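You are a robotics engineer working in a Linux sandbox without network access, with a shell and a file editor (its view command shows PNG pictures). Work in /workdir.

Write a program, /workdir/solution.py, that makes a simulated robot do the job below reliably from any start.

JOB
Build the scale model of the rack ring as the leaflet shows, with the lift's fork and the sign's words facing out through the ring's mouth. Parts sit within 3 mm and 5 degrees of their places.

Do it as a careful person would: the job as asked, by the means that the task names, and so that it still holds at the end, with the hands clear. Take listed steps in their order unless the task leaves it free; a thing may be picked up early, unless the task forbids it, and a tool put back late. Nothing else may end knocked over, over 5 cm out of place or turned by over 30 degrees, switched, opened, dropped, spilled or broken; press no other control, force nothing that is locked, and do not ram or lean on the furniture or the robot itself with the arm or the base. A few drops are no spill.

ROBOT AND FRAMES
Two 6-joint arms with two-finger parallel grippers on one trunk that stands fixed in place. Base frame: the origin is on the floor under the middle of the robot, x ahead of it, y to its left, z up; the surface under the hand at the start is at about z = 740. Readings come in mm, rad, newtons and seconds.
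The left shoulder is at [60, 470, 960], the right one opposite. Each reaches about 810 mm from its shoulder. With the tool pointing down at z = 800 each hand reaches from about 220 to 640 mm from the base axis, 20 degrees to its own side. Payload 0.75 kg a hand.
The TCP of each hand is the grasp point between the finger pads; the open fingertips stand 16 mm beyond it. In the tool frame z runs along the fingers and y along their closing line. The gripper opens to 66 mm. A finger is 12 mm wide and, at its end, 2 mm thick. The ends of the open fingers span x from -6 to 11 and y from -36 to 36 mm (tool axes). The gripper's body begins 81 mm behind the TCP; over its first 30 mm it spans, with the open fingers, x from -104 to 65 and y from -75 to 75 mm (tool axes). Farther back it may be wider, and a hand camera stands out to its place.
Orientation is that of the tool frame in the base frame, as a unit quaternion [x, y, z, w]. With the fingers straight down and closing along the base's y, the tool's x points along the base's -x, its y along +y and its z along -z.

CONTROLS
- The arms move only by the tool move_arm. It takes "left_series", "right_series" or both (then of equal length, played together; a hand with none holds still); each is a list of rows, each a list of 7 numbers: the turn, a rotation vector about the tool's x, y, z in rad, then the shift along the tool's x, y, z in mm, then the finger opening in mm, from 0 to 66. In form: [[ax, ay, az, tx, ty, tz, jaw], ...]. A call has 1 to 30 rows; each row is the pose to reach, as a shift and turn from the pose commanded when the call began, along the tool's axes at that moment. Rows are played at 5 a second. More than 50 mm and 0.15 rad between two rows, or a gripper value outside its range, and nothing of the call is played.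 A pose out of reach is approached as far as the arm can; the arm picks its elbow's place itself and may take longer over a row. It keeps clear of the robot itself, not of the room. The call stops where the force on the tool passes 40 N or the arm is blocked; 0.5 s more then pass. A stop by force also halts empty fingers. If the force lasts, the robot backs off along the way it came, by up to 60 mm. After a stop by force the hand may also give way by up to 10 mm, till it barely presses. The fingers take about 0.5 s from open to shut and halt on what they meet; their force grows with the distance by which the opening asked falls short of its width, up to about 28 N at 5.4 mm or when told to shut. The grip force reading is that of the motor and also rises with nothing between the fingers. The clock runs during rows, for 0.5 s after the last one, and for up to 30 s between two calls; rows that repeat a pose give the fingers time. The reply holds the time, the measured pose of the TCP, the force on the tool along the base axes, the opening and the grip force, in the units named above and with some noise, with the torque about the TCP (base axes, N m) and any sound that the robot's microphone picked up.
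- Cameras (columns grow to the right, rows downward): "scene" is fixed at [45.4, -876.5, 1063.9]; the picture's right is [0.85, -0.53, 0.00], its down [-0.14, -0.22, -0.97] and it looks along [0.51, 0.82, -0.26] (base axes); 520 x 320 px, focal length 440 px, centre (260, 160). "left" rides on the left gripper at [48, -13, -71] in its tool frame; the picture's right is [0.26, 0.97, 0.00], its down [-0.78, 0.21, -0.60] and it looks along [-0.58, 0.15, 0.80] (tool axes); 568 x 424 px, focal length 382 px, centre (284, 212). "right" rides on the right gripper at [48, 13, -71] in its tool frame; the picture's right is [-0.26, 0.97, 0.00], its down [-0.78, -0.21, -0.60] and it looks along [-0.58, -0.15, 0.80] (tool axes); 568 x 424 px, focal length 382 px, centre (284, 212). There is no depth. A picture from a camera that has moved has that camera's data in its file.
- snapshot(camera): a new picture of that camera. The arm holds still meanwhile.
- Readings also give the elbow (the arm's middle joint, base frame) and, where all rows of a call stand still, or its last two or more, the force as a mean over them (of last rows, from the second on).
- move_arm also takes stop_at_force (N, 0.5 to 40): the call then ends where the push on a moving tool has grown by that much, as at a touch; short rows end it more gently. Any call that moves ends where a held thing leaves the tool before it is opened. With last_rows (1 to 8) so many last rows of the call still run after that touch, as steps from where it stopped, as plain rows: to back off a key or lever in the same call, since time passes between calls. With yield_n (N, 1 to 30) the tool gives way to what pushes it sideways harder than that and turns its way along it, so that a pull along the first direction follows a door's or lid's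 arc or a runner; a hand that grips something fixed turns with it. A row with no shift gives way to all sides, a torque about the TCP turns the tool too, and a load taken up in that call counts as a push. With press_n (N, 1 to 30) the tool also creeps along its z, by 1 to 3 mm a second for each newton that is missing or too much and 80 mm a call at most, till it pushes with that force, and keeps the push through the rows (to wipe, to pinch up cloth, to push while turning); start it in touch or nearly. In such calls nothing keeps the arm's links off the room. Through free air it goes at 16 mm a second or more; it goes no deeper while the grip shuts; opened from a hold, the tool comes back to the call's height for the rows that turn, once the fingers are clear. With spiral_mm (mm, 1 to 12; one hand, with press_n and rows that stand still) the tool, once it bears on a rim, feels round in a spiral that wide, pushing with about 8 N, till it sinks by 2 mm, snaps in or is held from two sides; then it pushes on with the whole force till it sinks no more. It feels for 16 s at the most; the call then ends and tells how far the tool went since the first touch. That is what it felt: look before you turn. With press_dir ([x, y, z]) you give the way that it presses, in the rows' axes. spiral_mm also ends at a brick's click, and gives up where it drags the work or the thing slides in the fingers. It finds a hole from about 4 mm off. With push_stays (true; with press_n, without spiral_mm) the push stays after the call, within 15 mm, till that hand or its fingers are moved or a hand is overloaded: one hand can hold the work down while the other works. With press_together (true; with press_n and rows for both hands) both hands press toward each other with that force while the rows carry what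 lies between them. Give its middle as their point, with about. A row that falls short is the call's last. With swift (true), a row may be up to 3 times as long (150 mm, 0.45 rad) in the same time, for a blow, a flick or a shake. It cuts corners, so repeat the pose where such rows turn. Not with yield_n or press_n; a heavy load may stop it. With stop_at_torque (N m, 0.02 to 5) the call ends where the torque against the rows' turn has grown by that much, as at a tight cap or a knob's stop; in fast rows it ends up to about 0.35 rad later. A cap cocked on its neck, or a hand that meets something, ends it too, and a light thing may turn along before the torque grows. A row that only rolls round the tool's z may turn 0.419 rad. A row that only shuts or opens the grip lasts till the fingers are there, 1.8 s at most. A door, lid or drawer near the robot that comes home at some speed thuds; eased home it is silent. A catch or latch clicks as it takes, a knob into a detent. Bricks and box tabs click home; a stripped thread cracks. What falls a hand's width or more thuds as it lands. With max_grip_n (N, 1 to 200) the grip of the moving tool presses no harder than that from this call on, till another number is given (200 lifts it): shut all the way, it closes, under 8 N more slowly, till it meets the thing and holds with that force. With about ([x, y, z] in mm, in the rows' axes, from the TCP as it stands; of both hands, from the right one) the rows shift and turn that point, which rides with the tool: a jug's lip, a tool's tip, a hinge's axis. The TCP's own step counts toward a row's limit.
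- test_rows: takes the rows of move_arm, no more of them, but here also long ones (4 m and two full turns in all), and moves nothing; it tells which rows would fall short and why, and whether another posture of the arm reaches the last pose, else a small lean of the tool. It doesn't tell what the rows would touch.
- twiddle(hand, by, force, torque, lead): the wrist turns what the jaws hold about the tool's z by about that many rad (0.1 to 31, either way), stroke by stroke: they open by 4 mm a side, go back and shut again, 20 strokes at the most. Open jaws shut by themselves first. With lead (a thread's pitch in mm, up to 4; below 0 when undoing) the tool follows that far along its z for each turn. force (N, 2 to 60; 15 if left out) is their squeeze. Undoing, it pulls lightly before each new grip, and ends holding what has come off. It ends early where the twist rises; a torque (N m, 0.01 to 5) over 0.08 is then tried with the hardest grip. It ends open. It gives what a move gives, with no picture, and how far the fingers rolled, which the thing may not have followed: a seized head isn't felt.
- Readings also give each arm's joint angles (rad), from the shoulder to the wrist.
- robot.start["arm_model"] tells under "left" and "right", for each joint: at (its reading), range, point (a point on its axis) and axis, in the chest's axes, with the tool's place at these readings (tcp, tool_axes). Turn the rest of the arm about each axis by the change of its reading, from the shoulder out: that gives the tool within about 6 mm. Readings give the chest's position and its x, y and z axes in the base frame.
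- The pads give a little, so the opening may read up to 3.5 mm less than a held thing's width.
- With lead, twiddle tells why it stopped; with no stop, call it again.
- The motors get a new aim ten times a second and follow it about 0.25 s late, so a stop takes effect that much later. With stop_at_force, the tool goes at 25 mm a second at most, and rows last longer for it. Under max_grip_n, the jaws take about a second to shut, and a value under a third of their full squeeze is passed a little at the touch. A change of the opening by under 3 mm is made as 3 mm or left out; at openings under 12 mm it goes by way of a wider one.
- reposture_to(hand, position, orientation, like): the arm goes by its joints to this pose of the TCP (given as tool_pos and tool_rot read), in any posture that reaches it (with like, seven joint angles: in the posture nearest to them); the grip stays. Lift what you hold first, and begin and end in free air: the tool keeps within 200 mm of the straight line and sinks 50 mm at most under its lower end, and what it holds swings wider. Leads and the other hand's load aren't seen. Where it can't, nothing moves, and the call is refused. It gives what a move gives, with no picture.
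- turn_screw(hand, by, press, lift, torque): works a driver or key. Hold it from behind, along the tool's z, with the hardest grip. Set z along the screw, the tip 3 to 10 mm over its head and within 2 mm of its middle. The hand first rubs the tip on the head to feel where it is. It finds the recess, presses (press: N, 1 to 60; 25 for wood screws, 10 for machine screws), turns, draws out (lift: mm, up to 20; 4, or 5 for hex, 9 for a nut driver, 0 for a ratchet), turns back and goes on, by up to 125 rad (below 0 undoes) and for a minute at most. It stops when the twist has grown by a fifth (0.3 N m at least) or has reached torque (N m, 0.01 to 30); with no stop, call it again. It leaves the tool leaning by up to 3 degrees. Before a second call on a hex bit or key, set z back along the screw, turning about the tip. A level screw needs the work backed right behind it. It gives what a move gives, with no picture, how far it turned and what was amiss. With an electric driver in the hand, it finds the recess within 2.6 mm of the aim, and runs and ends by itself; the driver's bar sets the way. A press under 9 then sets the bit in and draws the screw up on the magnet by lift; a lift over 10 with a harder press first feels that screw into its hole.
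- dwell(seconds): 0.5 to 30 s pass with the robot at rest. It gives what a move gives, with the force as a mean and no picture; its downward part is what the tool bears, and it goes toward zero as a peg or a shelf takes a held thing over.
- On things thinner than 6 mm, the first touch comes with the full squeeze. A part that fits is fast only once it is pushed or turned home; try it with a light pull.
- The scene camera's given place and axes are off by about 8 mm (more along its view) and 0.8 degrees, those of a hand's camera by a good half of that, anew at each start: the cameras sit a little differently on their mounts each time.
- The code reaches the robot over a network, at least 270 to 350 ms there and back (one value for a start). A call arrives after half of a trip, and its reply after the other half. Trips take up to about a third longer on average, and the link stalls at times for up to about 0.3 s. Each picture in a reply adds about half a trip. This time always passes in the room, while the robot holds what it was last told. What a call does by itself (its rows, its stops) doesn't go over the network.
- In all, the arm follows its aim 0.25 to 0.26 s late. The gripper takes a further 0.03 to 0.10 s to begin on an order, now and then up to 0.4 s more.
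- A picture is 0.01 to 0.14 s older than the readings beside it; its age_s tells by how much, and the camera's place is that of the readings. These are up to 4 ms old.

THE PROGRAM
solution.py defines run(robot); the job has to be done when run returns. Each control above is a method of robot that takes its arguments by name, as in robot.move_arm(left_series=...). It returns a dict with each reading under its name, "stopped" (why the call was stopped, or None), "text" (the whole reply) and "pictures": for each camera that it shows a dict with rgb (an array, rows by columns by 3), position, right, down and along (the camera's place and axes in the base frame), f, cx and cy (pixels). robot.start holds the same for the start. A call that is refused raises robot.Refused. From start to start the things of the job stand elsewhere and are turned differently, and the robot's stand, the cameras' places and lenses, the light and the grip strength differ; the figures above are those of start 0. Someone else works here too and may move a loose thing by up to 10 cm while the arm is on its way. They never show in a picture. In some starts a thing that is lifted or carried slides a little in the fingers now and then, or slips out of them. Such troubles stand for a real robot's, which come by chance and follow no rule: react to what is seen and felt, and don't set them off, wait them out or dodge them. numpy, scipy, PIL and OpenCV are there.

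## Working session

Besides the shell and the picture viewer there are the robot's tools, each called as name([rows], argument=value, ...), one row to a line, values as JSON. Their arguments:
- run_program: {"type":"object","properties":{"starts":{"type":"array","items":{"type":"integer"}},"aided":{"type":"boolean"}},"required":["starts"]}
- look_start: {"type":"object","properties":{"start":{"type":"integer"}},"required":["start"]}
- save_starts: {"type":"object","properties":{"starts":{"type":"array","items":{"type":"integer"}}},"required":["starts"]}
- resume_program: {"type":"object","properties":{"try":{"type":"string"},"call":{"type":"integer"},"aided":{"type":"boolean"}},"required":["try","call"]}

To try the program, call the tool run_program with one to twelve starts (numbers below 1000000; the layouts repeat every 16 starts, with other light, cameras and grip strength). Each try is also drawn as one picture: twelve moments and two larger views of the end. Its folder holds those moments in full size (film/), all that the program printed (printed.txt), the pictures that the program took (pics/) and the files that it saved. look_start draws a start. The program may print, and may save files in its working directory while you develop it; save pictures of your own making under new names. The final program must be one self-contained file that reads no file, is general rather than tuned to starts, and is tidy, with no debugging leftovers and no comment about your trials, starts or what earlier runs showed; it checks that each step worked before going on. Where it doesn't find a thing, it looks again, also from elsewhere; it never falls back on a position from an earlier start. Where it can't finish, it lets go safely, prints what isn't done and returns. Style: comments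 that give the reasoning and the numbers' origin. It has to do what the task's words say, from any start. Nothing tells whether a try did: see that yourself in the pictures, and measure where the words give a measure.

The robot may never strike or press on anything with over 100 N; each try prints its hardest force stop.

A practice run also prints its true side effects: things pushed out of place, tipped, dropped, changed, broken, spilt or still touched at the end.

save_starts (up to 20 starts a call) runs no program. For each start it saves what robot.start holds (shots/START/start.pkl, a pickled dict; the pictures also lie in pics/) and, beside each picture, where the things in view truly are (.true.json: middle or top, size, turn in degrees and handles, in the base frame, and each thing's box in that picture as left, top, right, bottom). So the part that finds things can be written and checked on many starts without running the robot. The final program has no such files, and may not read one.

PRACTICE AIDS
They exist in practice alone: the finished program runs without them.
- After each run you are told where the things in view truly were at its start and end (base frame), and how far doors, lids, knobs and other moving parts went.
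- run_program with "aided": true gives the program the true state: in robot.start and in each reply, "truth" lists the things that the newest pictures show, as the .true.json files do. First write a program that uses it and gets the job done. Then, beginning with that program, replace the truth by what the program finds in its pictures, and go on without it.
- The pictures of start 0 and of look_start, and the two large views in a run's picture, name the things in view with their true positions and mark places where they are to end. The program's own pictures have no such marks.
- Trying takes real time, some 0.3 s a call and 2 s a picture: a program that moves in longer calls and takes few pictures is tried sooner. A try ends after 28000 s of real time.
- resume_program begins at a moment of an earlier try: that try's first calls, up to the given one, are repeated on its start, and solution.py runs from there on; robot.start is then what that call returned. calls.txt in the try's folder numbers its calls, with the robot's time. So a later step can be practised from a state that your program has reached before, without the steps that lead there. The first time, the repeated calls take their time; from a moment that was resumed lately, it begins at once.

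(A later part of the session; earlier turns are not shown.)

```bash
cd /workdir; cat src/j_look.py
```

```text
# ======================================================================================
# Looking: what the pictures tell about the arms and the things
# ======================================================================================

# Spreads for Vars: three turns (degrees) and three shifts (mm).
UNCALIBRATED = (4, 4, 4, 15, 15, 15)  # a camera, by the task's figures
CALIBRATED = (0.2, 0.2, 0.2, 0.9, 0.9, 0.9)  # a tool, by the scatter that the calibration leaves
MOUNTED = (0.6, 0.6, 0.6, 6, 6, 8)  # a camera on its hand, by the task's figures
REMOTE = (0.35, 0.35, 0.35, 1.6, 1.6, 1.6)  # one tool against the other
SURVEYED = (0.3, 0.3, 0.7, 2.5, 2.5, 0.9)  # the board, against a calibrated tool
RELEASED = (2, 2, 2, 1.5, 1.5, 2.5)  # a part that may or may not sit in its place
DRAGGED = (2, 2, 5, 4, 4, 2)  # a part that a finger may have caught
# A load, in the tool's axes. The fingers leave it free to slide and to swing about y; as they close it may also twist.
HELD = (0.5, 6, 0.8, 3, 0.4, 3)
GRIPPED = (2, 6, 2, 3, 0.7, 3)
SLIPPED = (2, 18, 2, 6, 0.7, 6)
TWISTED = (12, 4, 8, 2, 2, 2)  # taken askew, it turns toward square
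NEAR, WIDE = (5, 3, 2), (18, 11, 6, 3, 2)  # px that a fit reaches for edges, pass by pass
TABLE_AREA = (200, 850, -660, 660)  # all that the arms can reach


def standing(thing):
    """The spreads for a thing on a level top; the smaller it is, the less sure is its yaw."""
    return 0.3, 0.3, 900 / thing.shape.radius, 5, 5, 0.9


def released(part):
    return np.maximum(part.slop, RELEASED)


class View:
    """A hand camera's picture, with how both arms stood when it was taken."""

    def __init__(self, arms, arm, picture):
        self.arm, self.picture = arm, picture
        self.reads, self.widths = {a: a.read for a in arms}, {a: a.width for a in arms}

    def tool(self, arm):
        return arm.tool(self.reads[arm])

    def camera(self):
        return self.tool(self.arm) @ self.arm.mount

    def hand(self, arm, chain):
        """The shapes of a hand that can show in the picture, its tool being placed by this chain."""
        fingers = [(shape, chain + [Var(shift(Y * sign * self.widths[arm] / 2))]) for sign, shape in FINGERS.items()]
        return fingers if arm is self.arm else fingers + [(PALMS[arm.side], chain)]

    def past_fingers(self):
        """The pixels that the camera's own fingers leave free."""
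        free = np.ones(self.picture.size[::-1], np.uint8)
        for shape, chain in self.hand(self.arm, [Var(inv(self.arm.mount))]):
            for solid in shape.solids[:2]:
                corners = self.picture.project(carry(product(chain), solid.corners))
                cv2.fillConvexPoly(free, cv2.convexHull(corners.astype(np.int32)), 0)
        return cv2.erode(free, np.ones((7, 7))) > 0

    def shows(self, P, cameras, steepness, distance=1000):
        """Which points such a picture shows from each camera pose, seen at least so steeply from above."""
        rays, uv = P - cameras[..., None, :3, 3], self.picture.project(carry(inv(cameras), P))
        u, v = np.moveaxis(uv.clip(0, self.picture.size - 1).astype(int), -1, 0)
        near = norm(rays) < np.minimum(distance, -rays[..., 2] / np.sin(steepness))
        return self.picture.inside(uv) & self.past_fingers()[v, u] & near


class Scene:
    """The bench as chains of Vars; doubts gives the spreads of the things that a fit may move.

    The worker's present pose is taken as exact, so that things are found where that arm will meet them."""

    def __init__(self, bench, doubts, worker=None):
        self.worker, self.tools, self.chains = worker, {}, {}
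        self.holders = {arm.load: arm for arm in bench.arms if arm.load}
        for thing in bench.known():
            doubt = doubts.get(thing)
            if thing in self.holders:
                hold = self.holders[thing].hold
                self.chains[thing] = [Var(pose(hold[:3, :3], PINCH), doubt), Var(shift(-carry(inv(hold), PINCH)))]
            elif thing.base:
                self.chains[thing] = self.chains[thing.base] + [Var(thing.seat, doubt)]
                if thing in bench.filled.values():
                    self.chains[thing][-1].prior = inv(seat_of(thing.base.place)) @ seat_of(thing.place)
            else:
                self.chains[thing] = [Var(thing.T, doubt)]
                self.chains[thing][0].prior = flat(*thing.T[:2, 3], thing.floor, yaw_of(thing.T))

    def tool(self, view, arm):
        key = arm, view.reads[arm].tobytes()
        if key not in self.tools:
            exact = arm is self.worker and np.abs(view.reads[arm] - arm.read).max() < 0.002
            self.tools[key] = Var(view.tool(arm), None if exact else CALIBRATED if self.worker in (arm, None) else REMOTE)
        return self.tools[key]

    def chain(self, thing, view):
        return ([self.tool(view, self.holders[thing])] if thing in self.holders else []) + self.chains[thing]

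    def sights(self, views, things):
        """A Sight of each of the things in each view that shows any of it."""
        sights = []
        for view in views:
            camera = [self.tool(view, view.arm), Var(view.arm.mount)]
            hands = [(*part, 0.8) for arm in view.reads for part in view.hand(arm, [self.tool(view, arm)])]
            for thing in things:
                others = [(other.shape, self.chain(other, view), -0.3) for other in self.chains if other is not thing]
                sight = Sight(view.picture, camera, thing.shape, self.chain(thing, view), hands + others)
                sight.choose()
                sight.view, sight.thing = view, thing
                sights += [sight] * bool(sight.weight.sum() > 2)
        return sights

    def own_var(self, thing):
        return self.chains[thing][0 if thing in self.holders else -1]

    def keep(self):
        """Take the fitted poses as the true ones."""
        for thing, chain in self.chains.items():
            if thing in self.holders:
                self.holders[thing].hold = product(chain)
                thing.T = self.holders[thing].tool() @ product(chain)
            else:
                thing.move_to(product(chain))


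class Lookout(Bench):
    def look(self, arm):
        reply = self.robot.dwell(seconds=0.5)  # a resting arm still creeps a little, so both are read anew
        for either in self.arms:
            either.note(reply)
        return View(self.arms, arm, Picture(self.robot.snapshot(camera=arm.side)["pictures"][arm.side]))

    def look_from(self, arm, Q, cost=0):
        """A view from the cheapest of these postures, the way there counted in; in a list, which may be empty."""
        for q in Q[np.argsort(cost + np.abs(Q - arm.posture()).max(1))[:4]]:
            try:
                self.travel(arm, q, OPEN)
            except NoWay:
                continue
            return [self.look(arm)]
        return []

    def peek(self, arm, target, distance, steepness=(50, 90), earlier=()):
        """A view of a point, if possible from another side than these earlier ones."""
        Q = self.viewpoints(arm, np.asarray(target, float), distance, steepness)
        along = (forward(arm.side, Q) @ arm.mount)[:, :3, 2]
        return self.look_from(arm, Q, 4 * np.max([along @ view.camera()[:3, 2] for view in earlier], 0, initial=0))

    def measure(self, views, doubts, worker):
        """Refine the poses of these things. Returns those that the pictures speak against; then nothing is changed."""
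        fits = []
        for rank, reaches in [(None, NEAR), *itertools.product(range(3), (NEAR, WIDE))]:
            scene = Scene(self, doubts, worker)
            sights = scene.sights(views, doubts)
            for thing in doubts:
                if thing is not worker.load:
                    jog(scene.own_var(thing), [s for s in sights if s.thing is thing and s.view.arm is worker], rank)
            for view in (view for view in views if view.arm is not worker):
                for camera in aim_search([s for s in sights if s.view is view], 0.02, 0.006, most=1):
                    scene.tool(view, view.arm).T = camera @ inv(view.arm.mount)
            if worker.load in doubts and rank is not None:  # what stands still settles the cameras, which then tell the hold
                fit([s for s in sights if s.thing is not worker.load], reaches)
                jog(scene.own_var(worker.load), [s for s in sights if s.thing is worker.load], rank)
            fit(sights, reaches)
            due, share = np.reshape([support([s]) for s in sights], (-1, 2)).T
            own = {thing: due * [s.thing is thing for s in sights] for thing in doubts}
            shares = {thing: w @ share / (w.sum() + 1e-9) for thing, w in own.items() if w.sum() > 12 or len(doubts) == 1}
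            good = min(shares.values(), default=1) > 0.68 and all(share[due > 30] > 0.55)  # a true fit finds 65 to 90 %
            amiss = [thing for thing in shares if shares[thing] < 0.5]
            fits.append(((share - 0.5) @ (due / (due + 30)) - 0.01 * len(fits), good, amiss, scene))
            _, good, amiss, scene = max(fits, key=lambda result: result[0])
            if good and rank is not None:
                break
        if not amiss:
            scene.keep()
        return amiss

    # ---- Calibration: the readings are off by a constant angle in each joint, and the board shows by how much

    def find_board(self):
        for (x, y), arm in itertools.product(((450, 0), (350, 150), (350, -150), (550, 200), (550, -200)), self.arms):
            for view in self.peek(arm, (x, y, TABLE), (380, 460)):
                chart = Chart([view], TABLE_AREA, 5.0)
                for T, quarter in itertools.product(chart.candidates(self.board.shape, 1, TABLE, 2), (0, 2, 1, 3)):
                    self.board.T = T @ turn(Z * quarter * np.pi / 2)  # its square outline fits four ways
                    if self.take_bearing(view):
                        return
                self.board.T = None
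        raise Trouble("the board wasn't found")

    def take_bearing(self, view):
        """Find the camera's pose over the board from the picture alone, and calibrate with it."""
        best = None
        camera = Var(view.camera(), UNCALIBRATED)
        fingers = [(*part, 1.5) for part in view.hand(view.arm, [camera, Var(inv(view.arm.mount))])]
        sight = Sight(view.picture, [camera], self.board.shape, [Var(self.board.T)], fingers)
        for camera.T in aim_search([sight], 0.16, 0.1, blur=4.0):
            covariance = fit([sight], (14, 8, 4, 2))
            due, share = support([sight])
            if due > 100 and share > 0.6 and colour_match([sight], 0) > 0.6 and (best is None or share > best[0]):
                best = share, inv(self.board.T) @ camera.T, covariance
        if best:
            self.bearings.append((view, *best[1:]))
            self.fit_arms()
        view.picture.fields.clear()
        return best is not None

    def fit_mount(self, arm, views):
        """The camera's place on the hand, from the fingers' edges."""
        camera = Var(arm.given_mount, MOUNTED)
        sights = [Sight(view.picture, [camera], shape, chain) for view in views for shape, chain in view.hand(arm, [])]
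        moves = shift(grid(within(18, 1.2), within(15, 1.2), within(24, 2)))
        camera.T = inv(moves[scan(sights[:4], moves, 4.0).argmax()]) @ camera.T
        covariance = fit(sights, (10, 6, 3, 2))
        arm.mount, self.mounts[arm] = camera.T, (camera.T, whitener(covariance, 0.1, 0.15))

    def fit_arms(self):
        """Least squares for the board's place and, per arm, its offsets, its tilt and its camera's mount."""
        views, cameras, covariances = zip(*self.bearings)
        weights = np.array([whitener(covariance, 0.03, 0.2) for covariance in covariances])
        reads, cameras = np.array([view.reads[view.arm] for view in views]), np.array(cameras)

        def residuals(x):
            self.board.T, parts = flat(*x[:2], TABLE, x[2]), []
            for arm, values in zip(self.arms, x[3:].reshape(2, -1)):
                mount, weight = self.mounts[arm]
                arm.offset, arm.tilt, arm.mount = values[:6], values[6:8], nudged(mount, values[8:])
                own = np.array([view.arm is arm for view in views])
                if own.any():
                    misses = gap(self.board.T @ cameras[own], arm.tool(reads[own]) @ arm.mount)
                    parts.append((weights[own] @ misses[..., None]).ravel())
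                parts += [values[:8] / DEG / [1, 0.7, 0.7, 3, 2, 3, 0.4, 0.4], weight @ values[8:]]
            return np.concatenate(parts)

        x = np.r_[self.board.T[:2, 3], yaw_of(self.board.T), *(np.r_[a.offset, a.tilt, np.zeros(6)] for a in self.arms)]
        for loss in ("linear", "soft_l1"):
            x = least_squares(residuals, x, x_scale="jac", loss=loss, f_scale=2, max_nfev=30).x
        residuals(x)

    def calibrate(self):
        """Seven bearings per arm, from postures as unlike as possible, bring the tools to within about 1 mm."""
        self.bearings, self.mounts = [], {}
        for arm in self.arms:
            self.fit_mount(arm, [View(self.arms, arm, arm.lens)])
            arm.rest()
        self.park(self.arms[1])
        self.find_board()
        for arm in self.arms:
            self.park(self.other(arm))
            tried = [arm.posture()]
            for _ in range(14):
                Q = self.viewpoints(arm, self.board.T[:3, 3], (240, 360), (35, 90))
                novelty = norm((Q[:, None] - tried) * [2, 2, 2, 1, 1.5, 0.5]).min(1)
                for view in self.look_from(arm, Q, -4 * novelty):
                    tried.append(arm.posture())
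                    self.take_bearing(view)
                views = [view for view, *_ in self.bearings if view.arm is arm]
                if len(views) == 7:
                    break
            if len(views) < 4:
                raise Trouble(f"the {arm.side} arm couldn't be calibrated")
            self.fit_mount(arm, views)
            self.fit_arms()
        return [view for view, *_ in self.bearings]

    # ---- Finding things

    def rate(self, thing, T, views, reaches=NEAR):
        """Fit a standing thing from a guess. Returns how well the pictures bear it out (0 to 1), and its pose."""
        thing.T = T
        scene = Scene(self, {thing: standing(thing)})
        sights = sorted(scene.sights(views, [thing]), key=lambda s: -s.weight.sum())[:6]
        thing.T = None
        if not sights:
            return 0.0, T
        fit(sights, reaches)
        due, share = support(sights)
        return share * due / (due + 5) * min(1.0, 0.1 + 1.5 * colour_match(sights)), product(scene.chains[thing])

    def search(self, things, views, area=TABLE_AREA):
        """Look for these things, standing anywhere in the area. True fits rate 0.63 to 0.85, chance ones up to 0.6."""
        chart = Chart(views, area, 1.5)
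        for thing in sorted(things, key=lambda thing: -thing.shape.radius):  # a small shape may fit a detail of a large one
            rated = [(0.0, None)]
            for T in chart.candidates(thing.outline, thing.turns, thing.floor, 14):
                middle = carry(T, thing.shape.centre)
                if all(other.shape.distance(carry(inv(other.T), middle)) > 6 for other in self.known()):
                    rated.append(self.rate(thing, T, views))
                if rated[-1][0] > 0.74:
                    break
            score, T = max(rated, key=lambda result: result[0])
            if 0.45 < score < 0.63:  # worth a closer look
                arm = min(self.arms, key=lambda arm: (bool(arm.load), norm(SHOULDER[arm.side] - T[:3, 3])))
                views += self.peek(arm, carry(T, thing.shape.centre), (200, 320), (45, 80))
                score, T = self.rate(thing, T, views)
            thing.T = T if score > 0.58 else None

    def find_leaflet(self):
        """It only has to be kept clear of. Its outline is searched for behind the board, facing the robot."""
        leaflet, middle, views = self.things["leaflet"], flat(800, 0, TABLE, -90 * DEG), []
        moves = changes(grid([0], [0], within(30, 2), within(300, 15), within(160, 6), [0]))
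        behind = carry(inv(middle @ moves) @ self.board.T, self.board.shape.corners[:4])[..., 1].max(1) < -105
        moves = moves[behind]
        for arm in self.arms[::-1] * 3:
            views += self.peek(arm, (760, self.board.T[1, 3] + 0.15 * SHOULDER[arm.side][1], 800), (360, 480), (25, 55))
            sights = [Sight(view.picture, [Var(view.camera())], leaflet.shape, [Var(middle)]) for view in views]
            score, leaflet.T = max((self.rate(leaflet, middle @ moves[k], views, (10, 6, 3))
                                    for k in np.argsort(-scan(sights, moves, 4.0, -300))[:12]), key=lambda result: result[0])
            if score > 0.65 and len(views) > 1:
                break

    def find_in_holder(self, views):
        """The mast and the sign stand in their holder."""
        for name, y in (("mast", 0), ("sign", HOLDER_SIGN_AT)):
            thing = self.things[name]
            if thing.T is None and self.things["holder"].T is not None:
                thing.floor = TABLE + HOLDER_PLATE
                score, T = self.rate(thing, self.things["holder"].T @ shift(0, y, HOLDER_PLATE), views)
                thing.T = T if score > 0.4 else None

    def read_sign(self):
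        """Look which face has the words, and turn the sign's pose round if need be. True if it was right."""
        sign = self.things["sign"]
        for arm in [arm for arm in self.arms if not arm.load] * 3:
            Q = self.viewpoints(arm, carry(sign.T, sign.shape.centre), (140, 280), (15, 55))
            square_on = np.abs((forward(arm.side, Q) @ arm.mount)[:, :3, 2] @ sign.T[:3, 1])
            for view in self.look_from(arm, Q[square_on > 0.45], -3 * square_on[square_on > 0.45]):
                if self.measure([view], {sign: RELEASED if sign.base else np.minimum(RELEASED, standing(sign))}, arm):
                    continue
                for sight in Scene(self, {}).sights([view], [sign]):
                    M, picture = sight.relative(), view.picture
                    eye = inv(M)[:3, 3]
                    P = grid(within(32, 1), [1.5 * np.sign(eye[1])], np.arange(11, 23, 2))
                    uv = picture.project(carry(M, P))
                    at = tuple(np.rint(uv[sight.unhidden(eye, P, np.flatnonzero(picture.inside(uv)))]).astype(int).T[::-1])
                    if len(at[0]) > len(P) / 2:
                        # Over the letters brightness changes by 0.07 to 0.2 of itself per pixel, on the back by under 0.02.
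                        change = np.median(np.hypot(*picture.gradients())[at][:, 0]) - picture.grain
                        right = (change > 0.04 * np.percentile(picture.rgb[at].mean(1), 85)) == (eye[1] < 0)
                        if not right:
                            sign.move_to(sign.T @ turn(Z * np.pi))
                        return right
        raise Trouble("the sign couldn't be read")

    def survey(self):
        views = self.calibrate()
        self.find_leaflet()
        held = [self.things["mast"], self.things["sign"]]
        for count in (5, 3, 3, 3):
            self.sweep(views, TABLE_AREA, count)
            self.search([thing for thing in self.things.values() if thing.T is None and thing not in held], views)
            self.find_in_holder(views)
            if len(self.known()) == len(self.things):
                break
        else:
            raise Trouble("not found: " + ", ".join(name for name, thing in self.things.items() if thing.T is None))
        self.unseen, self.bearings = [], []
        # The table's edges aren't known, but it is there between the things that stand on it.
        self.table_top = ConvexHull(np.vstack([carry(thing.T, thing.dots)[:, :2] for thing in self.known()])).equations

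    def sweep(self, views, area, count):
        """Add so many views per free arm, each aimed to cover the most of what has been seen the least."""
        cells = grid(np.arange(*area[:2], 30), np.arange(*area[2:], 30), [TABLE + 20])
        for arm in self.arms[::-1]:
            near = norm(cells[:, :2] - SHOULDER[arm.side][:2]) < 760
            if arm.load or not near.any():
                continue
            self.park(self.other(arm))
            own = View(self.arms, arm, arm.lens)
            own.widths[arm] = OPEN
            for _ in range(count):
                seen = sum(view.shows(cells, view.camera(), 35 * DEG, 500) * (1 if view.arm is arm else 0.7) for view in views)
                Q = self.viewpoints(arm, self.rng.choice(cells, 4000), (290, 400), (45, 90), most=300)
                gain = own.shows(cells, forward(arm.side, Q) @ arm.mount, 35 * DEG, 500) @ (near * 0.35 ** seen)
                views += self.look_from(arm, Q, -8 * gain / (gain.max(initial=0) + 1e-9))


def whitener(covariance, degrees, mm):
    """The matrix that turns a pose's error into standard deviations, with a floor under the covariance."""
    return np.linalg.cholesky(np.linalg.inv(covariance + np.diag(np.repeat([degrees * DEG, mm], 3) ** 2))).T
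```

```bash
cd /workdir; cat src/g_world.py src/h_arm.py; cat tools/x_log.py
```

```text
# ======================================================================================
# The things on the table, their places in the model, and how they may be held
# ======================================================================================

SPARE = 12.0  # the jaws open so much wider than what they take
BACK_OFF = 55.0  # how far back along its fingers a hand begins and ends a grasp
ASKEW = 20.0  # the drawback of a grasp that isn't square to the gripped faces


class Thing:
    """Something on the table. turns is the number of yaws that look alike."""

    def __init__(self, name, shape, turns=1):
        self.name, self.shape, self.outline, self.turns = name, shape, shape, turns  # a search goes by the outline
        self.T = None  # where it is taken to be; None while that isn't known
        self.floor = TABLE  # the height of what it stands on
        self.place = "board" if name == "board" else None  # the name of its place in the model
        self.base = self.seat = None  # once it is built in: what carries it, and its pose on that
        dots = np.vstack([shape.corners, shape.P])
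        self.dots = dots[np.unique(np.round(dots / 7), axis=0, return_index=True)[1]]

    def move_to(self, T):
        self.T, self.seat = T, inv(self.base.T) @ T if self.base else None

    def alike(self):
        return [turn(Z * 2 * np.pi * k / self.turns) for k in range(self.turns)]


class Part(Thing):
    """holds: (point, closing direction, width, drawback) in its own frame.

    entry: offsets from its seat, through which it is brought in; at the last one it is lined up.
    tips: two points of the features that mate; sink: how far those slide together.
    gate: how far off (as in Arm.misses) they may meet; about half of what their fit allows.
    slop: how loosely it sits in its place, as the spreads of a Var."""

    def __init__(self, name, shape, turns, holds, entry, tips, sink, gate, slop=(0.5, 0.5, 1.5, 0.9, 0.9, 0.5)):
        super().__init__(name, shape, turns)
        self.entry, self.tips = np.array(entry, float), np.array(tips, float)
        self.sink, self.gate, self.slop = sink, np.array(gate), slop
        self.grasps, self.widths, self.drawbacks = map(np.array, zip(*grasps_of(shape, holds)))
        self.steady = name not in ("mast", "sign")  # these two barely stand by themselves

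    def askew(self, grasp):
        return self.drawbacks[span(self.grasps, grasp).argmin()] >= ASKEW

    def ways_to_close(self, grasp, width, sights):
        """The grasps to try in turn, till the fingers feel the width that goes with one."""
        return [(grasp, width)]


def grasps_of(shape, holds):
    """Tool poses in a part's frame in which the open hand is clear of it and both fingertips will meet it.

    They lean about the closing line. Some are also askew to the gripped faces, a last resort for reach."""
    half, lean, skew = grid((0, 180), within(75, 7.5), within(21, 7)).T
    turns = spin(2, half * DEG) @ spin(1, lean * DEG) @ spin(0, skew * DEG)
    for point, closing, width, drawback in holds:
        R = np.c_[np.cross(closing, -Z), closing, -Z] @ turns
        balls, tips = hand_balls("left", width + SPARE), grid((-5, 5), (-0.5, 0.5), [3.85])
        rise = -3.85 - (R[:, 2] @ (tips * [1, width + SPARE, 1]).T).min(1)  # keeps the fingertips' lowest corner at its height
        pinch = pose(R, point + np.outer(rise, Z))
        way_in = pinch[:, None] @ shift(np.outer(np.linspace(0, -BACK_OFF, 5), Z) - PINCH)
        clear = (shape.distance(carry(way_in, balls[:, :3])) - balls[:, 3]).min((1, 2)) > 1.8
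        meets = shape.distance(carry(pinch, tips * [0.8, 0.8 * width, 0.5])).reshape(-1, 2, 2).min(1).max(1) < 0
        for k in np.flatnonzero(clear & meets):
            yield way_in[k, 0], width, drawback + (lean[k] / 40) ** 2 + ASKEW * abs(skew[k]) / 7


class Section(Part):
    """A rack section. It is held across a bay, by the bin that juts out under the cap and by the rail behind that.

    The fingertips end 4 mm under this rail, since a tip at its height slips behind it and stays hooked."""

    def __init__(self, name, colour, pin_bay=None):
        holds = [(carry(bay_frame(a), [0, PIN_RADIUS - 3.5, RACK_HEIGHT - 13]), bay_frame(a)[:3, 1], BAY_OUT - BAY_IN + 7,
                  abs(a) / 20) for a in BAYS]
        holes = at_height(arc(PEG_RADIUS, 100, 80, 1) - [0, RACK_RADIUS], 0)
        # Neighbours stand 2 mm apart, so a section comes down outside the ring and is moved in over its pegs.
        super().__init__(name, rack_shape(colour, pin_bay), 1, holds, [(0, 22, 40), (0, 22, 15), (0, 0, 13)],
                         holes, 7, (0.8, 0.8, 1, 0.7, 0.7))
        self.outline = rack_shape("grey", None)

    def ways_to_close(self, grasp, width, sights):
        """A bay without that bin is held by its cap, with the higher fingertip 4 mm over the rail."""
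        outward = unit((carry(grasp, PINCH) + [0, RACK_RADIUS, 0]) * [1, 1, 0])
        rise = max(9.5 - (width + SPARE / 2) * abs(grasp[2, 1]), 0)
        ways = [(grasp, width), (shift(3.5 * outward + rise * Z) @ grasp, width - 7)]
        mouth = carry(bay_frame(-np.arcsin(outward[0]) / DEG), grid(within(7.5, 2.5), BAY_IN - np.array([3, 4.5, 6]), [103.1]))
        # The bin shows as blue all over; lower bins may fill much of its place, but hardly all of it.
        lacking = any(len(seen) > 4 and seen.count("blue") < 0.88 * len(seen) for seen in (s.colours(mouth) for s in sights))
        return ways[::-1] if lacking else ways


def make_things():
    def pair(x, y=0):
        return [(-x, y, 0), (x, y, 0)]

    things = [
        Thing("board", board_shape()),
        Thing("leaflet", leaflet_shape()),
        Thing("holder", holder_shape()),
        Part("pedestal", pedestal_shape(), 4, [((0, 0, 17), rot(Z * a * DEG) @ X, 30, 0) for a in range(0, 180, 15)],
             [(0, 0, 35), (0, 0, 13)], pair(6), 7, (1, 1, 1.2, 0.5, 0.5)),
        Part("mast", mast_shape(), 4, [((0, 0, 70), axis, 12, 0) for axis in (X, Y)],
             [(0, 0, 45), (0, 0, SOCKET_DEPTH + 6)], pair(6), SOCKET_DEPTH, (0.8, 0.8, 1, 0.7, 0.7), (2.5, 2.5, 2, 0.8, 0.8, 0.5)),
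        Part("fork", fork_shape(), 1, [((0, SLEEVE_AT, 10), X, 20, 0), ((0, SLEEVE_AT, 14), Y, 20, 2), ((0, -12, 5.5), X, 26, 6)],
             [(0, 0, 78), (0, 0, 56)], pair(6, SLEEVE_AT), 50, (1, 1, 1, 0.7, 0.7), (2.5, 2.5, 2, 2.5, 2.5, 1.5)),
        Part("bin", bin_shape(), 2, [((0, 0, 12), X, 19, 0), ((0, 0, 12), Y, 29, 1)],
             [(0, 0, 35), (0, 0, 11)], pair(8), 1.3, (1.2, 1.2, 1, 0.6, 0.6), (2, 2, 2, 1.5, 1.5, 1)),
        Section("red-footed rack section", "red", 20),
        Section("green-footed rack section", "green", -20),
        *(Section(f"plain rack section {k}", "grey") for k in (1, 2, 3)),
        Part("tie beam", beam_shape(), 2, [((x, 0, 6), Y, 22, abs(x) / 50) for x in (0, -25, 25, -50, 50)],
             [(0, 0, 40), (0, 0, 18)], pair(67.55), 11, (1, 0.7, 0.35, 0.4, 0.4)),
        Part("sign", sign_shape(), 1, [((x, 0, 21), Y, 3, abs(x) / 25) for x in (0, -25, 25)],
             [(0, 0, 35), (0, 0, SLOT_DEPTH + 6)], pair(40), SLOT_DEPTH, (1, 1, 0.35, 0.5, 0.3))]
    return {thing.name: thing for thing in things}


# The places in the leaflet's order, each with the places of what it rests on.
STEPS = {"pedestal": ["board"], "mast": ["pedestal"], "fork": ["mast"], "bin": ["fork"],
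         "right": ["board"], "back": ["board"], "left": ["board"], "red": ["board"], "green": ["board"],
         "tie beam": ["red", "green"], "sign": ["tie beam"]}


def seat_of(place):
    """The pose on the board that belongs to a place."""
    mast = DECK + 26 - SOCKET_DEPTH
    across = PIN_RADIUS * np.sin(-50 * DEG)  # the top pins stand 50 degrees round from the board's x
    if place in FIELDS:
        return flat(0, 0, DECK, (FIELDS[place] - 90) * DEG) @ shift(0, RACK_RADIUS, 0)
    return shift({"board": (0, 0, 0), "pedestal": (0, 0, DECK), "mast": (0, 0, mast),
                  "fork": (0, -SLEEVE_AT, mast + COLLAR_TOP),
                  "bin": (0, TRAY_AT - SLEEVE_AT, mast + COLLAR_TOP + TRAY_FLOOR),
                  "tie beam": (0, across, DECK + RACK_HEIGHT),
                  "sign": (0, across, DECK + RACK_HEIGHT + 9 - SLOT_DEPTH)}[place])


def stand_shape():
    """The robot's own slab and the columns under its shoulders."""
    s = Shape(1e3)
    s.prism(rect(-500, 172, -620, 620), 770, 835)
    for at in SHOULDER.values():
        s.prism(circle(75, 8) + at[:2], 835, 920)
    return s.done()


STAND = stand_shape()
FAR = 60.0  # gaps wider than this are all alike


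def arm_balls(side, Q, jaw):
    """Centres and radii of the balls that stand for an arm and its hand, in each of the postures."""
    _, points, T = links(side, Q)
    hand = hand_balls(side, jaw)
    shoulder, elbow, wrist = (points[:, k, None] for k in (1, 2, 3))
    u = np.linspace(0, 1, 7)[:-1, None]
    limbs = np.concatenate([elbow + u * (wrist - elbow), elbow + u[1:4] * (shoulder - elbow)], 1)
    return np.concatenate([carry(T, hand[:, :3]), limbs], 1), np.r_[hand[:, 3], [42] * 9], T


def gaps_to(shape, T, centres, radii):
    """Per posture, the least gap between its balls and a shape that stands at T."""
    local = carry(inv(T), centres)
    low, high = shape.corners.min(0), shape.corners.max(0)
    near = np.maximum(low - local, local - high).max(-1) - radii < FAR
    gaps = np.full(near.shape, FAR)
    if near.any():
        gaps[near] = shape.distance(local[near]) - np.broadcast_to(radii, near.shape)[near]
    return np.minimum(gaps.min(-1), FAR)


def clearance(side, Q, jaw, things, load=None, other=None, table=True):
    """Per posture, the least gap (mm) to the table, the stand, the things and the other arm's balls.

    load is a held thing's points in the tool's frame."""
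    centres, radii, T = arm_balls(side, np.atleast_2d(Q), jaw)
    if load is not None:
        centres, radii = np.concatenate([centres, carry(T, load)], 1), np.r_[radii, np.zeros(len(load))]
    gaps = np.full(len(centres), FAR)
    if table:
        gaps = np.minimum((centres[..., 2] - radii).min(1) - TABLE, gaps_to(STAND, np.eye(4), centres, radii + 10))
    for thing in things:
        gaps = np.minimum(gaps, gaps_to(thing.shape, thing.T, centres, radii))
    if other is not None:
        for size in np.unique(other[1]):
            apart = cKDTree(other[0][other[1] == size]).query(centres, distance_upper_bound=size + 42 + FAR)[0]
            gaps = np.minimum(gaps, (apart - radii).min(1) - size)
    return gaps


# ======================================================================================
# Driving a soft arm
# ======================================================================================

class Trouble(Exception):
    """A step that didn't work out."""


class GiveUp(Exception):
    """The job can't be finished."""


OPEN = 66.0
# Measured from readings against commands, per joint: the sag (rad per N m of weight), the lag that
# friction usually leaves (rad) and the most that it leaves in free air.
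SAG = np.array([0, 2.7, 2.7, 9, 9, 0]) / 1000
USUAL_LAG = np.array([5.5, 11.5, 7.5, 3, 3.5, 4.5]) / 1000
MOST_LAG = np.array([13, 21, 17, 14, 16, 24]) / 1000
BAND = np.array([5, 9, 7.5, 2.2, 1.7, 4.3]) / 1000  # the lag at which a joint follows a slow command
TOUCH = 4.5  # mm of commanded descent without progress that show contact; the arm gives about 1 mm per N
LEVER = 280.0  # mm that one rad of turn counts for, so that both row limits are met alike


def span(A, B):
    """How far apart tool poses are, in mm of shift or its worth in turn."""
    cosine = ((A[..., :3, :3] * B[..., :3, :3]).sum((-1, -2)) - 1) / 2
    return np.maximum(norm(A[..., :3, 3] - B[..., :3, 3]), LEVER * np.arccos(cosine.clip(-1, 1)))


def timed(side, Q, pace):
    """One posture per row along Q, at most pace mm apart, starting and ending gently."""
    T = forward(side, Q)
    steps = np.maximum(span(T[1:], T[:-1]), LEVER * np.abs(np.diff(Q, axis=0)).max(1) * 0.7) + 1e-6
    done = np.cumsum(steps) - steps / 2
    speed = np.minimum(pace, np.sqrt(2 * 14 * np.minimum(done, steps.sum() - done)))  # 14 mm per row squared
    clock = np.r_[0, np.cumsum(steps / speed)]
    ticks = np.linspace(0, clock[-1], int(np.ceil(clock[-1])) + 1)[1:]
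    return np.stack([np.interp(ticks, clock, q) for q in Q.T], 1)


class Arm:
    """Postures are true ones: the readings, corrected by the joints' offsets and the tilt of the arm's foot."""

    def __init__(self, robot, side):
        self.robot, self.side = robot, side
        self.offset, self.tilt, self.bias = np.zeros(6), np.zeros(2), np.zeros(6)
        self.load = self.hold = self.span = None  # the held Part, its pose in the tool's frame, and its width
        self.shaky = False  # whether that hold isn't to be trusted for fine work
        self.jaw, self.aim = OPEN, None  # as commanded
        self.trail = np.zeros(6)  # where each joint stands in its band of friction
        self.note(robot.start)
        self.lens = Picture(robot.start["pictures"][side])  # stands in for pictures yet to be taken
        self.mount = self.given_mount = inv(self.tool()) @ self.lens.given

    def note(self, reply):
        self.read, self.width = joints_read(self.side, reply), reply[self.side + "_width"]
        if self.load:
            self.load.T = self.tool() @ self.hold

    def stance(self):
        return shift(SHOULDER[self.side]) @ turn([*self.tilt, 0]) @ shift(-SHOULDER[self.side])

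    def tool(self, read=None):
        return self.stance() @ forward(self.side, (self.read if read is None else read) + self.offset)

    def posture(self):
        return inverse(self.side, self.tool())

    def reading_at(self, Q):
        return inverse(self.side, inv(self.stance()) @ forward(self.side, Q)) - self.offset

    def solve(self, T):
        Q = inverse(self.side, T)
        if np.min(slack(Q)) < -0.06:
            raise Trouble("the pose is out of reach")
        return Q

    def sag(self, q):
        return SAG * gravity(self.side, q) + self.bias

    def rest(self):
        """Put the command where the arm is. Rows are relative to it, and no reading tells it."""
        aim = self.read - self.sag(self.read)
        T = forward(self.side, aim)
        self.note(self.robot.reposture_to(hand=self.side, position=T[:3, 3], like=np.insert(aim, 2, 0),
                                          orientation=Rotation.from_matrix(T[:3, :3]).as_quat()))
        self.aim = aim

    def send(self, aims, jaws):
        """Play commanded postures as rows."""
        rows = [(self.aim, self.jaw)]
        for aim, jaw in zip(aims, np.broadcast_to(jaws, len(aims))):
            last = rows[-1][0]
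            parts = 1 + int(span(forward(self.side, aim), forward(self.side, last)) / 41)
            rows += [(last + (aim - last) * (k + 1) / parts, float(jaw)) for k in range(parts)]
        for batch in (rows[k:k + 30] for k in range(1, len(rows), 30)):
            moves = inv(forward(self.side, self.aim)) @ forward(self.side, np.array([aim for aim, _ in batch]))
            series = [[*rotvec(M[:3, :3]), *M[:3, 3], jaw] for M, (_, jaw) in zip(moves, batch)]
            reply = self.robot.move_arm(**{self.side + "_series": np.array(series)})
            self.aim, self.jaw = batch[-1]
            self.note(reply)
            if reply["stopped"] or "as far as the arm can" in reply["text"]:
                self.rest()
                raise Trouble(f"the {self.side} arm was stopped: {reply['stopped'] or 'out of reach'}")

    def lag(self):
        """How far each joint stands from where its command would put it without friction."""
        return self.read - self.aim - self.sag(self.read)

    def play(self, Q, jaw=None):
        """Run through postures. Each joint's command leads it by its sag and by its friction's lag."""
        lag = self.lag().clip(-MOST_LAG, MOST_LAG) * [1, 1, 1, 0, 0, 0]
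        aims, start, anchor, way = [], self.read, self.read, np.zeros(6)
        for q in self.reading_at(Q):
            moves = np.abs(q - anchor) > 5e-4
            way, anchor = np.where(moves, np.sign(q - anchor), way), np.where(moves, q, anchor)
            lag = np.where(moves, -way * USUAL_LAG, lag)
            aims.append(q - self.sag(q) - lag)
        self.send(aims, self.jaw if jaw is None else jaw)
        # Long moves show how far the middle of the friction band is from the sag as reckoned.
        self.bias += 0.15 * (self.lag() + way * USUAL_LAG).clip(-0.01, 0.01) * (np.abs(self.read - start) > 0.03)
        self.trail = self.lag().clip(-BAND, BAND)

    def line(self, T, start=None):
        """Postures along the straight way to a tool pose."""
        start = self.tool() if start is None else start
        d = gap(T, start)
        return self.solve(np.array([nudged(start, d * u) for u in np.linspace(0, 1, 3 + int(span(T, start) / 4))]))

    def glide(self, T, pace):
        """Straight to a tool pose; friction leaves it 1 to 3 mm off."""
        self.play(timed(self.side, self.line(T), pace))

    def slide(self, by):
        """Shift the command without turning it, and note where that leaves each joint in its band."""
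        aim, read = self.aim, self.read
        self.send([inverse(self.side, shift(by) @ forward(self.side, aim))], self.jaw)
        asked, moved = self.aim - aim, self.read - read
        dragged = np.sign(asked) * moved > 6e-4
        self.trail = np.where(dragged, -np.sign(asked) * BAND, (self.trail + moved - asked).clip(-BAND, BAND))

    def creep(self, point, by):
        """Move a point of the tool by a few mm; returns the move that is to be expected in free air.

        A turn of the command reaches the motors in jumps of about 0.01 rad, which jolt the wrist, so the command is
        only shifted. A joint follows once it trails at the edge of its band; the shift is sought that allows for that."""
        J, per_mm = jacobian(self.side, self.posture(), point)[3:], np.linalg.inv(jacobian(self.side, self.aim))[:, 3:]
        best, care = np.zeros(3), np.array([1, 1, 0.6])
        for size in (9, 3, 0.8):
            tried = best + size * grid(*[within(1, 0.2)] * 3)
            trails = self.trail - tried @ per_mm.T
            held = trails.clip(-BAND, BAND)
            moves = (held - trails) @ J.T
            doubt = 0.04 * norm((held - self.trail) * norm(J.T * care))  # crossing a band is never exact
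            k = np.argmin(np.hypot(norm((moves - by) * care), doubt))
            best = tried[k]
        self.slide(best)
        return moves[k]

    def misses(self, frame, goal, gate):
        """How a frame that rides on the tool stands to a goal: the gap, the gap in gates, and the height over it.

        gate: how far off it should pass at most, as three turns (degrees) and two shifts, in level axes with the goal's yaw."""
        miss = gap(goal, self.tool() @ frame)
        return miss, (miss.reshape(2, 3) @ rot(Z * yaw_of(goal))).ravel()[:5] / gate / [DEG, DEG, DEG, 1, 1], -miss[5]

    def poise(self, frame, goal, gate):
        """Stop 8 mm over the goal, coming from above, as joints that keep their direction follow best.

        Friction leaves the turns a little different each time, so it is repeated till they are within the gate."""
        for _ in range(5):
            self.glide(shift(16 * Z) @ goal @ inv(frame), 10)
            self.glide(shift(10 * Z) @ goal @ inv(frame), 4)
            self.slide(-2 * Z)
            if np.abs(self.misses(frame, goal, gate)[1][:3]).max() < 1:
                break

    def home_in(self, frame, goal, gate, depth):
        """Steer a poised frame down through its goal, and so many mm on. False if something stops it."""
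        (miss, off, height), owed = self.misses(frame, goal, gate), 0.0
        for step in range(30):
            if height < 0.5 - depth:
                return True
            waits = norm(off[3:]) > 1 and height > 0.5 and step < 16
            sink = np.clip(height - 2.5, 0.2, 1.5) if waits else np.clip(height + depth, 1.2, 3)
            due = -self.creep(frame[:3, 3], np.r_[miss[3:5] * (height > -1.5), -sink])[2]
            before, (miss, off, height) = height, self.misses(frame, goal, gate)
            owed = 0.0 if abs(before - height) > max(0.4 * due, 0.5) else owed + due - before + height
            if owed > TOUCH + 0.5:
                break
        return False

    def grip(self, jaws):
        """Work the fingers through these openings, with every joint's command mid-band so that nothing springs."""
        jaws = np.r_[self.jaw, np.clip(jaws, 0, OPEN)]
        self.send([self.read - self.sag(self.read)] * len(jaws), jaws)
        self.trail = np.zeros(6)




# ---- development harness (not part of the final program)
import pickle, time, traceback
np.set_printoptions(precision=2, suppress=True, linewidth=220)
_LOG = []; _CTX = dict(clock=0, calls=0, snaps=0, n=0, truth=[], force=0, text='')
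_U = np.r_[[1 / DEG] * 3, 1, 1, 1]
def log(*a):
    with open('log.txt', 'a') as f: print(f"[{_CTX['calls']} {_CTX['clock']:.0f}s]", *a, file=f)
def state_of(b):
    return dict(things={n: (t.T, t.seat, t.place, t.floor, t.base and t.base.name) for n, t in b.things.items()},
                arms={a.side: {k: (v.name if k == 'load' and v else v) for k, v in vars(a).items() if k not in ('robot', 'lens')} for a in b.arms},
                filled={k: v.name for k, v in b.filled.items()}, table_top=getattr(b, 'table_top', None), unseen=len(b.unseen))
def restore(b, st):
    for n, (T, seat, place, floor, *base) in st['things'].items():
        t = b.things[n]; t.T, t.seat, t.floor = T, seat, floor
        t.base = (base[0] and b.things[base[0]]) if base else b.board if seat is not None else None
        if isinstance(t, Part): t.place = place
    for a in b.arms:
        vars(a).update(st['arms'][a.side]); a.load = a.load and b.things[a.load]
    b.filled = {k: b.things[v] for k, v in st['filled'].items()}; b.table_top = st['table_top']
    if not st['unseen']: b.unseen = []
class Tap:
    def __init__(self, robot): self.r, self.start, self.Refused = robot, robot.start, robot.Refused
    def __getattr__(self, name):
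        def call(**k):
            r = getattr(self.r, name)(**k)
            _CTX['calls'] += 1; _CTX['clock'] = r.get('clock', _CTX['clock']); _CTX['reply'] = r
            if name == 'snapshot': _CTX['snaps'] += 1; _CTX['truth'] = r.get('truth', [])
            if r.get('stopped'): log('STOPPED', name, r['text'][:600])
            else:
                extra = [l for l in r['text'].split('\n') if any(w in l.lower() for w in ('sound', 'thud', 'click', 'heard', 'crack'))]
                if extra: log('HEARD', extra)
            return r
        return call
def wrap(cls, name, before=None, after=None):
    f = getattr(cls, name)
    def g(self, *a, **k):
        c = before(self, *a, **k) if before else None
        r = f(self, *a, **k)
        if after: after(self, r, c, *a, **k)
        return r
    setattr(cls, name, g)
def _look(self, view, c, arm): view.index = _CTX['snaps']
wrap(Lookout, 'look', after=_look)
def pack(views): return [(v.arm.side, v.index, {a.side: r for a, r in v.reads.items()}, {a.side: w for a, w in v.widths.items()}) for v in views]
def _m0(self, views, doubts, worker, *a, **k):
    _CTX['n'] += 1
    pickle.dump(dict(state=state_of(self), views=pack(views), doubts={t.name: d for t, d in doubts.items()}, worker=worker.side, truth=_CTX['truth']), open(f"m_{_CTX['n']:03d}.pkl", 'wb'))
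    return {t: t.T for t in doubts}
def _m1(self, amiss, old, views, doubts, worker, *a, **k):
    sc = Scene(self, doubts, worker); ss = sc.sights(views, doubts); out = []
    for t in doubts:
        sup = ' '.join('%d/%.2f' % support([s for s in ss if s.thing is t and s.view is v]) for v in views)
        out.append(f"{t.name[:8]} {sup} {gap(t.T, old[t]) * _U if t.T is not None and old[t] is not None else None}")
    log(f"m{_CTX['n']}", 'AMISS ' + str([t.name for t in amiss]) if amiss else '', ' | '.join(out))
wrap(Lookout, 'measure', _m0, _m1)
def _s0(self, by): return self.tool()
def _s1(self, r, T, by):
    d = gap(self.tool(), T) * _U
    log('    creep' if _CTX.get('in') else '   slide', np.array(by), '->', d[3:], 'F', _CTX['reply'][self.side + '_contact_force'], offs(self, *_CTX['aim']) if _CTX.get('aim') else 'z %.1f' % (self.load.T[2, 3] if self.load else self.tool()[2, 3]))
wrap(Arm, 'slide', _s0, _s1)
def _c0(self, *a): _CTX['in'] = True
def _c1(self, r, c, *a): _CTX['in'] = False; _CTX['creeps'] = _CTX.get('creeps', 0) + 1
wrap(Arm, 'creep', _c0, _c1)
def offs(self, frame, goal):
    m = gap(self.tool() @ frame, goal) * _U; R = rot(-Z * yaw_of(goal)); return np.r_[R @ m[:3], R @ m[3:]]
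def _h0(self, frame, goal, *a): _CTX['creeps'] = 0; _CTX['aim'] = frame, goal
def _h1(self, r, c, frame, goal, gate, depth):
    _CTX['aim'] = None; log('  home_in depth', depth, r, 'creeps', _CTX['creeps'], 'off', offs(self, frame, goal))
wrap(Arm, 'home_in', _h0, _h1)
wrap(Arm, 'poise', after=lambda self, r, c, frame, goal, gate: log('  poised', offs(self, frame, goal)))
wrap(Arm, 'glide', after=lambda self, r, c, T, pace, **k: log('  glide miss', gap(self.tool(), T) * _U))
wrap(Arm, 'grip', _s0 and (lambda self, j: self.tool()), lambda self, r, T, j: log('  grip', np.array(j), 'width', self.width, 'force', _CTX['reply'][self.side + '_finger_force'], 'moved', gap(self.tool(), T) * _U))
wrap(Bench, 'travel', after=lambda self, r, c, arm, goal, *a, **k: log('  travel', arm.side, 'to', arm.tool()[:3, 3], 'miss', gap(arm.tool(), forward(arm.side, goal)) * _U, 'width', arm.width))
wrap(Builder, 'pick', lambda self, m: log('PICK', m.part.name, m.arm.side, 'cost %.1f' % m.cost, 'lean %.0f' % np.degrees(np.arccos(-m.grasp[2, 2])), 'at', m.part.T[:3, 3], 'spot', None if m.spot is None else m.spot[:3, 3]))
wrap(Builder, 'lower', after=lambda self, h, c, *a, **k: log('  lowered to', h))
wrap(Builder, 'insert', lambda self, arm, *a: log('INSERT', arm.load.name, arm.load.place))
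wrap(Builder, 'set_down', lambda self, m: log('SET DOWN', m.part and m.part.name, None if m.spot is None else m.spot[:3, 3]))
wrap(Builder, 'sits', after=lambda self, r, c, p: log('SITS', p.name, r, gap(inv(self.board.T) @ p.T, seat_of(p.place)) * _U))
def _f0(self, place):
    log('======== ADVANCE', place); pickle.dump(state_of(self), open(f"cp_{_CTX['calls']}_{place.replace(' ', '')}.pkl", 'wb'))
wrap(Builder, 'advance', _f0)
def _sv(self, r, c):
    for t in self.things.values(): t.T is None or log('  found', t.name, t.T[:3, 3], '%.0f' % (yaw_of(t.T) / DEG))
wrap(Lookout, 'survey', after=_sv)
_SENT = []
wrap(Arm, 'send', lambda self, *a: self.trail.copy(), lambda self, r, c, aims, jaws: _SENT.append((_CTX['calls'], self.side, 'creep' if _CTX.get('in') else len(aims), self.aim, self.read, self.bias.copy(), c, self.load and self.load.name)))
wrap(Lookout, 'look', after=lambda self, r, c, arm: _SENT.extend((_CTX['calls'], a.side, 'look', a.aim, a.read, a.bias.copy(), a.trail, a.load and a.load.name) for a in self.arms))
wrap(Lookout, 'read_sign', after=lambda self, r, c: log('READ SIGN', r, '%.0f' % (yaw_of(self.things['sign'].T) / DEG)))
_print = print
def print(*a, **k):
    if 'file' not in k: log('PRINT', *a)
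    _print(*a, **k)
_run = run
RESUME = None
def run(robot):
    t0 = time.time()
    pickle.dump({k: v for k, v in robot.start.items()}, open('start.pkl', 'wb'))
    try:
        if RESUME:
            st = pickle.load(open(RESUME, 'rb')); start = robot.start
            tap = Tap(robot); tap.start = pickle.load(open(RESUME.rsplit('/', 1)[0] + '/start.pkl', 'rb'))
            pickle.dump(tap.start, open('start.pkl', 'wb'))
            Lookout.survey = lambda self: restore(self, st)
            _run(tap)
        else:
            _run(Tap(robot))
    except Exception:
        log(traceback.format_exc()); _print('CRASH', traceback.format_exc().strip().split('\n')[-1])
    pickle.dump(_SENT, open('sent.pkl', 'wb'))
    log('END real %.0f s' % (time.time() - t0), _CTX['snaps'], 'pictures')
```

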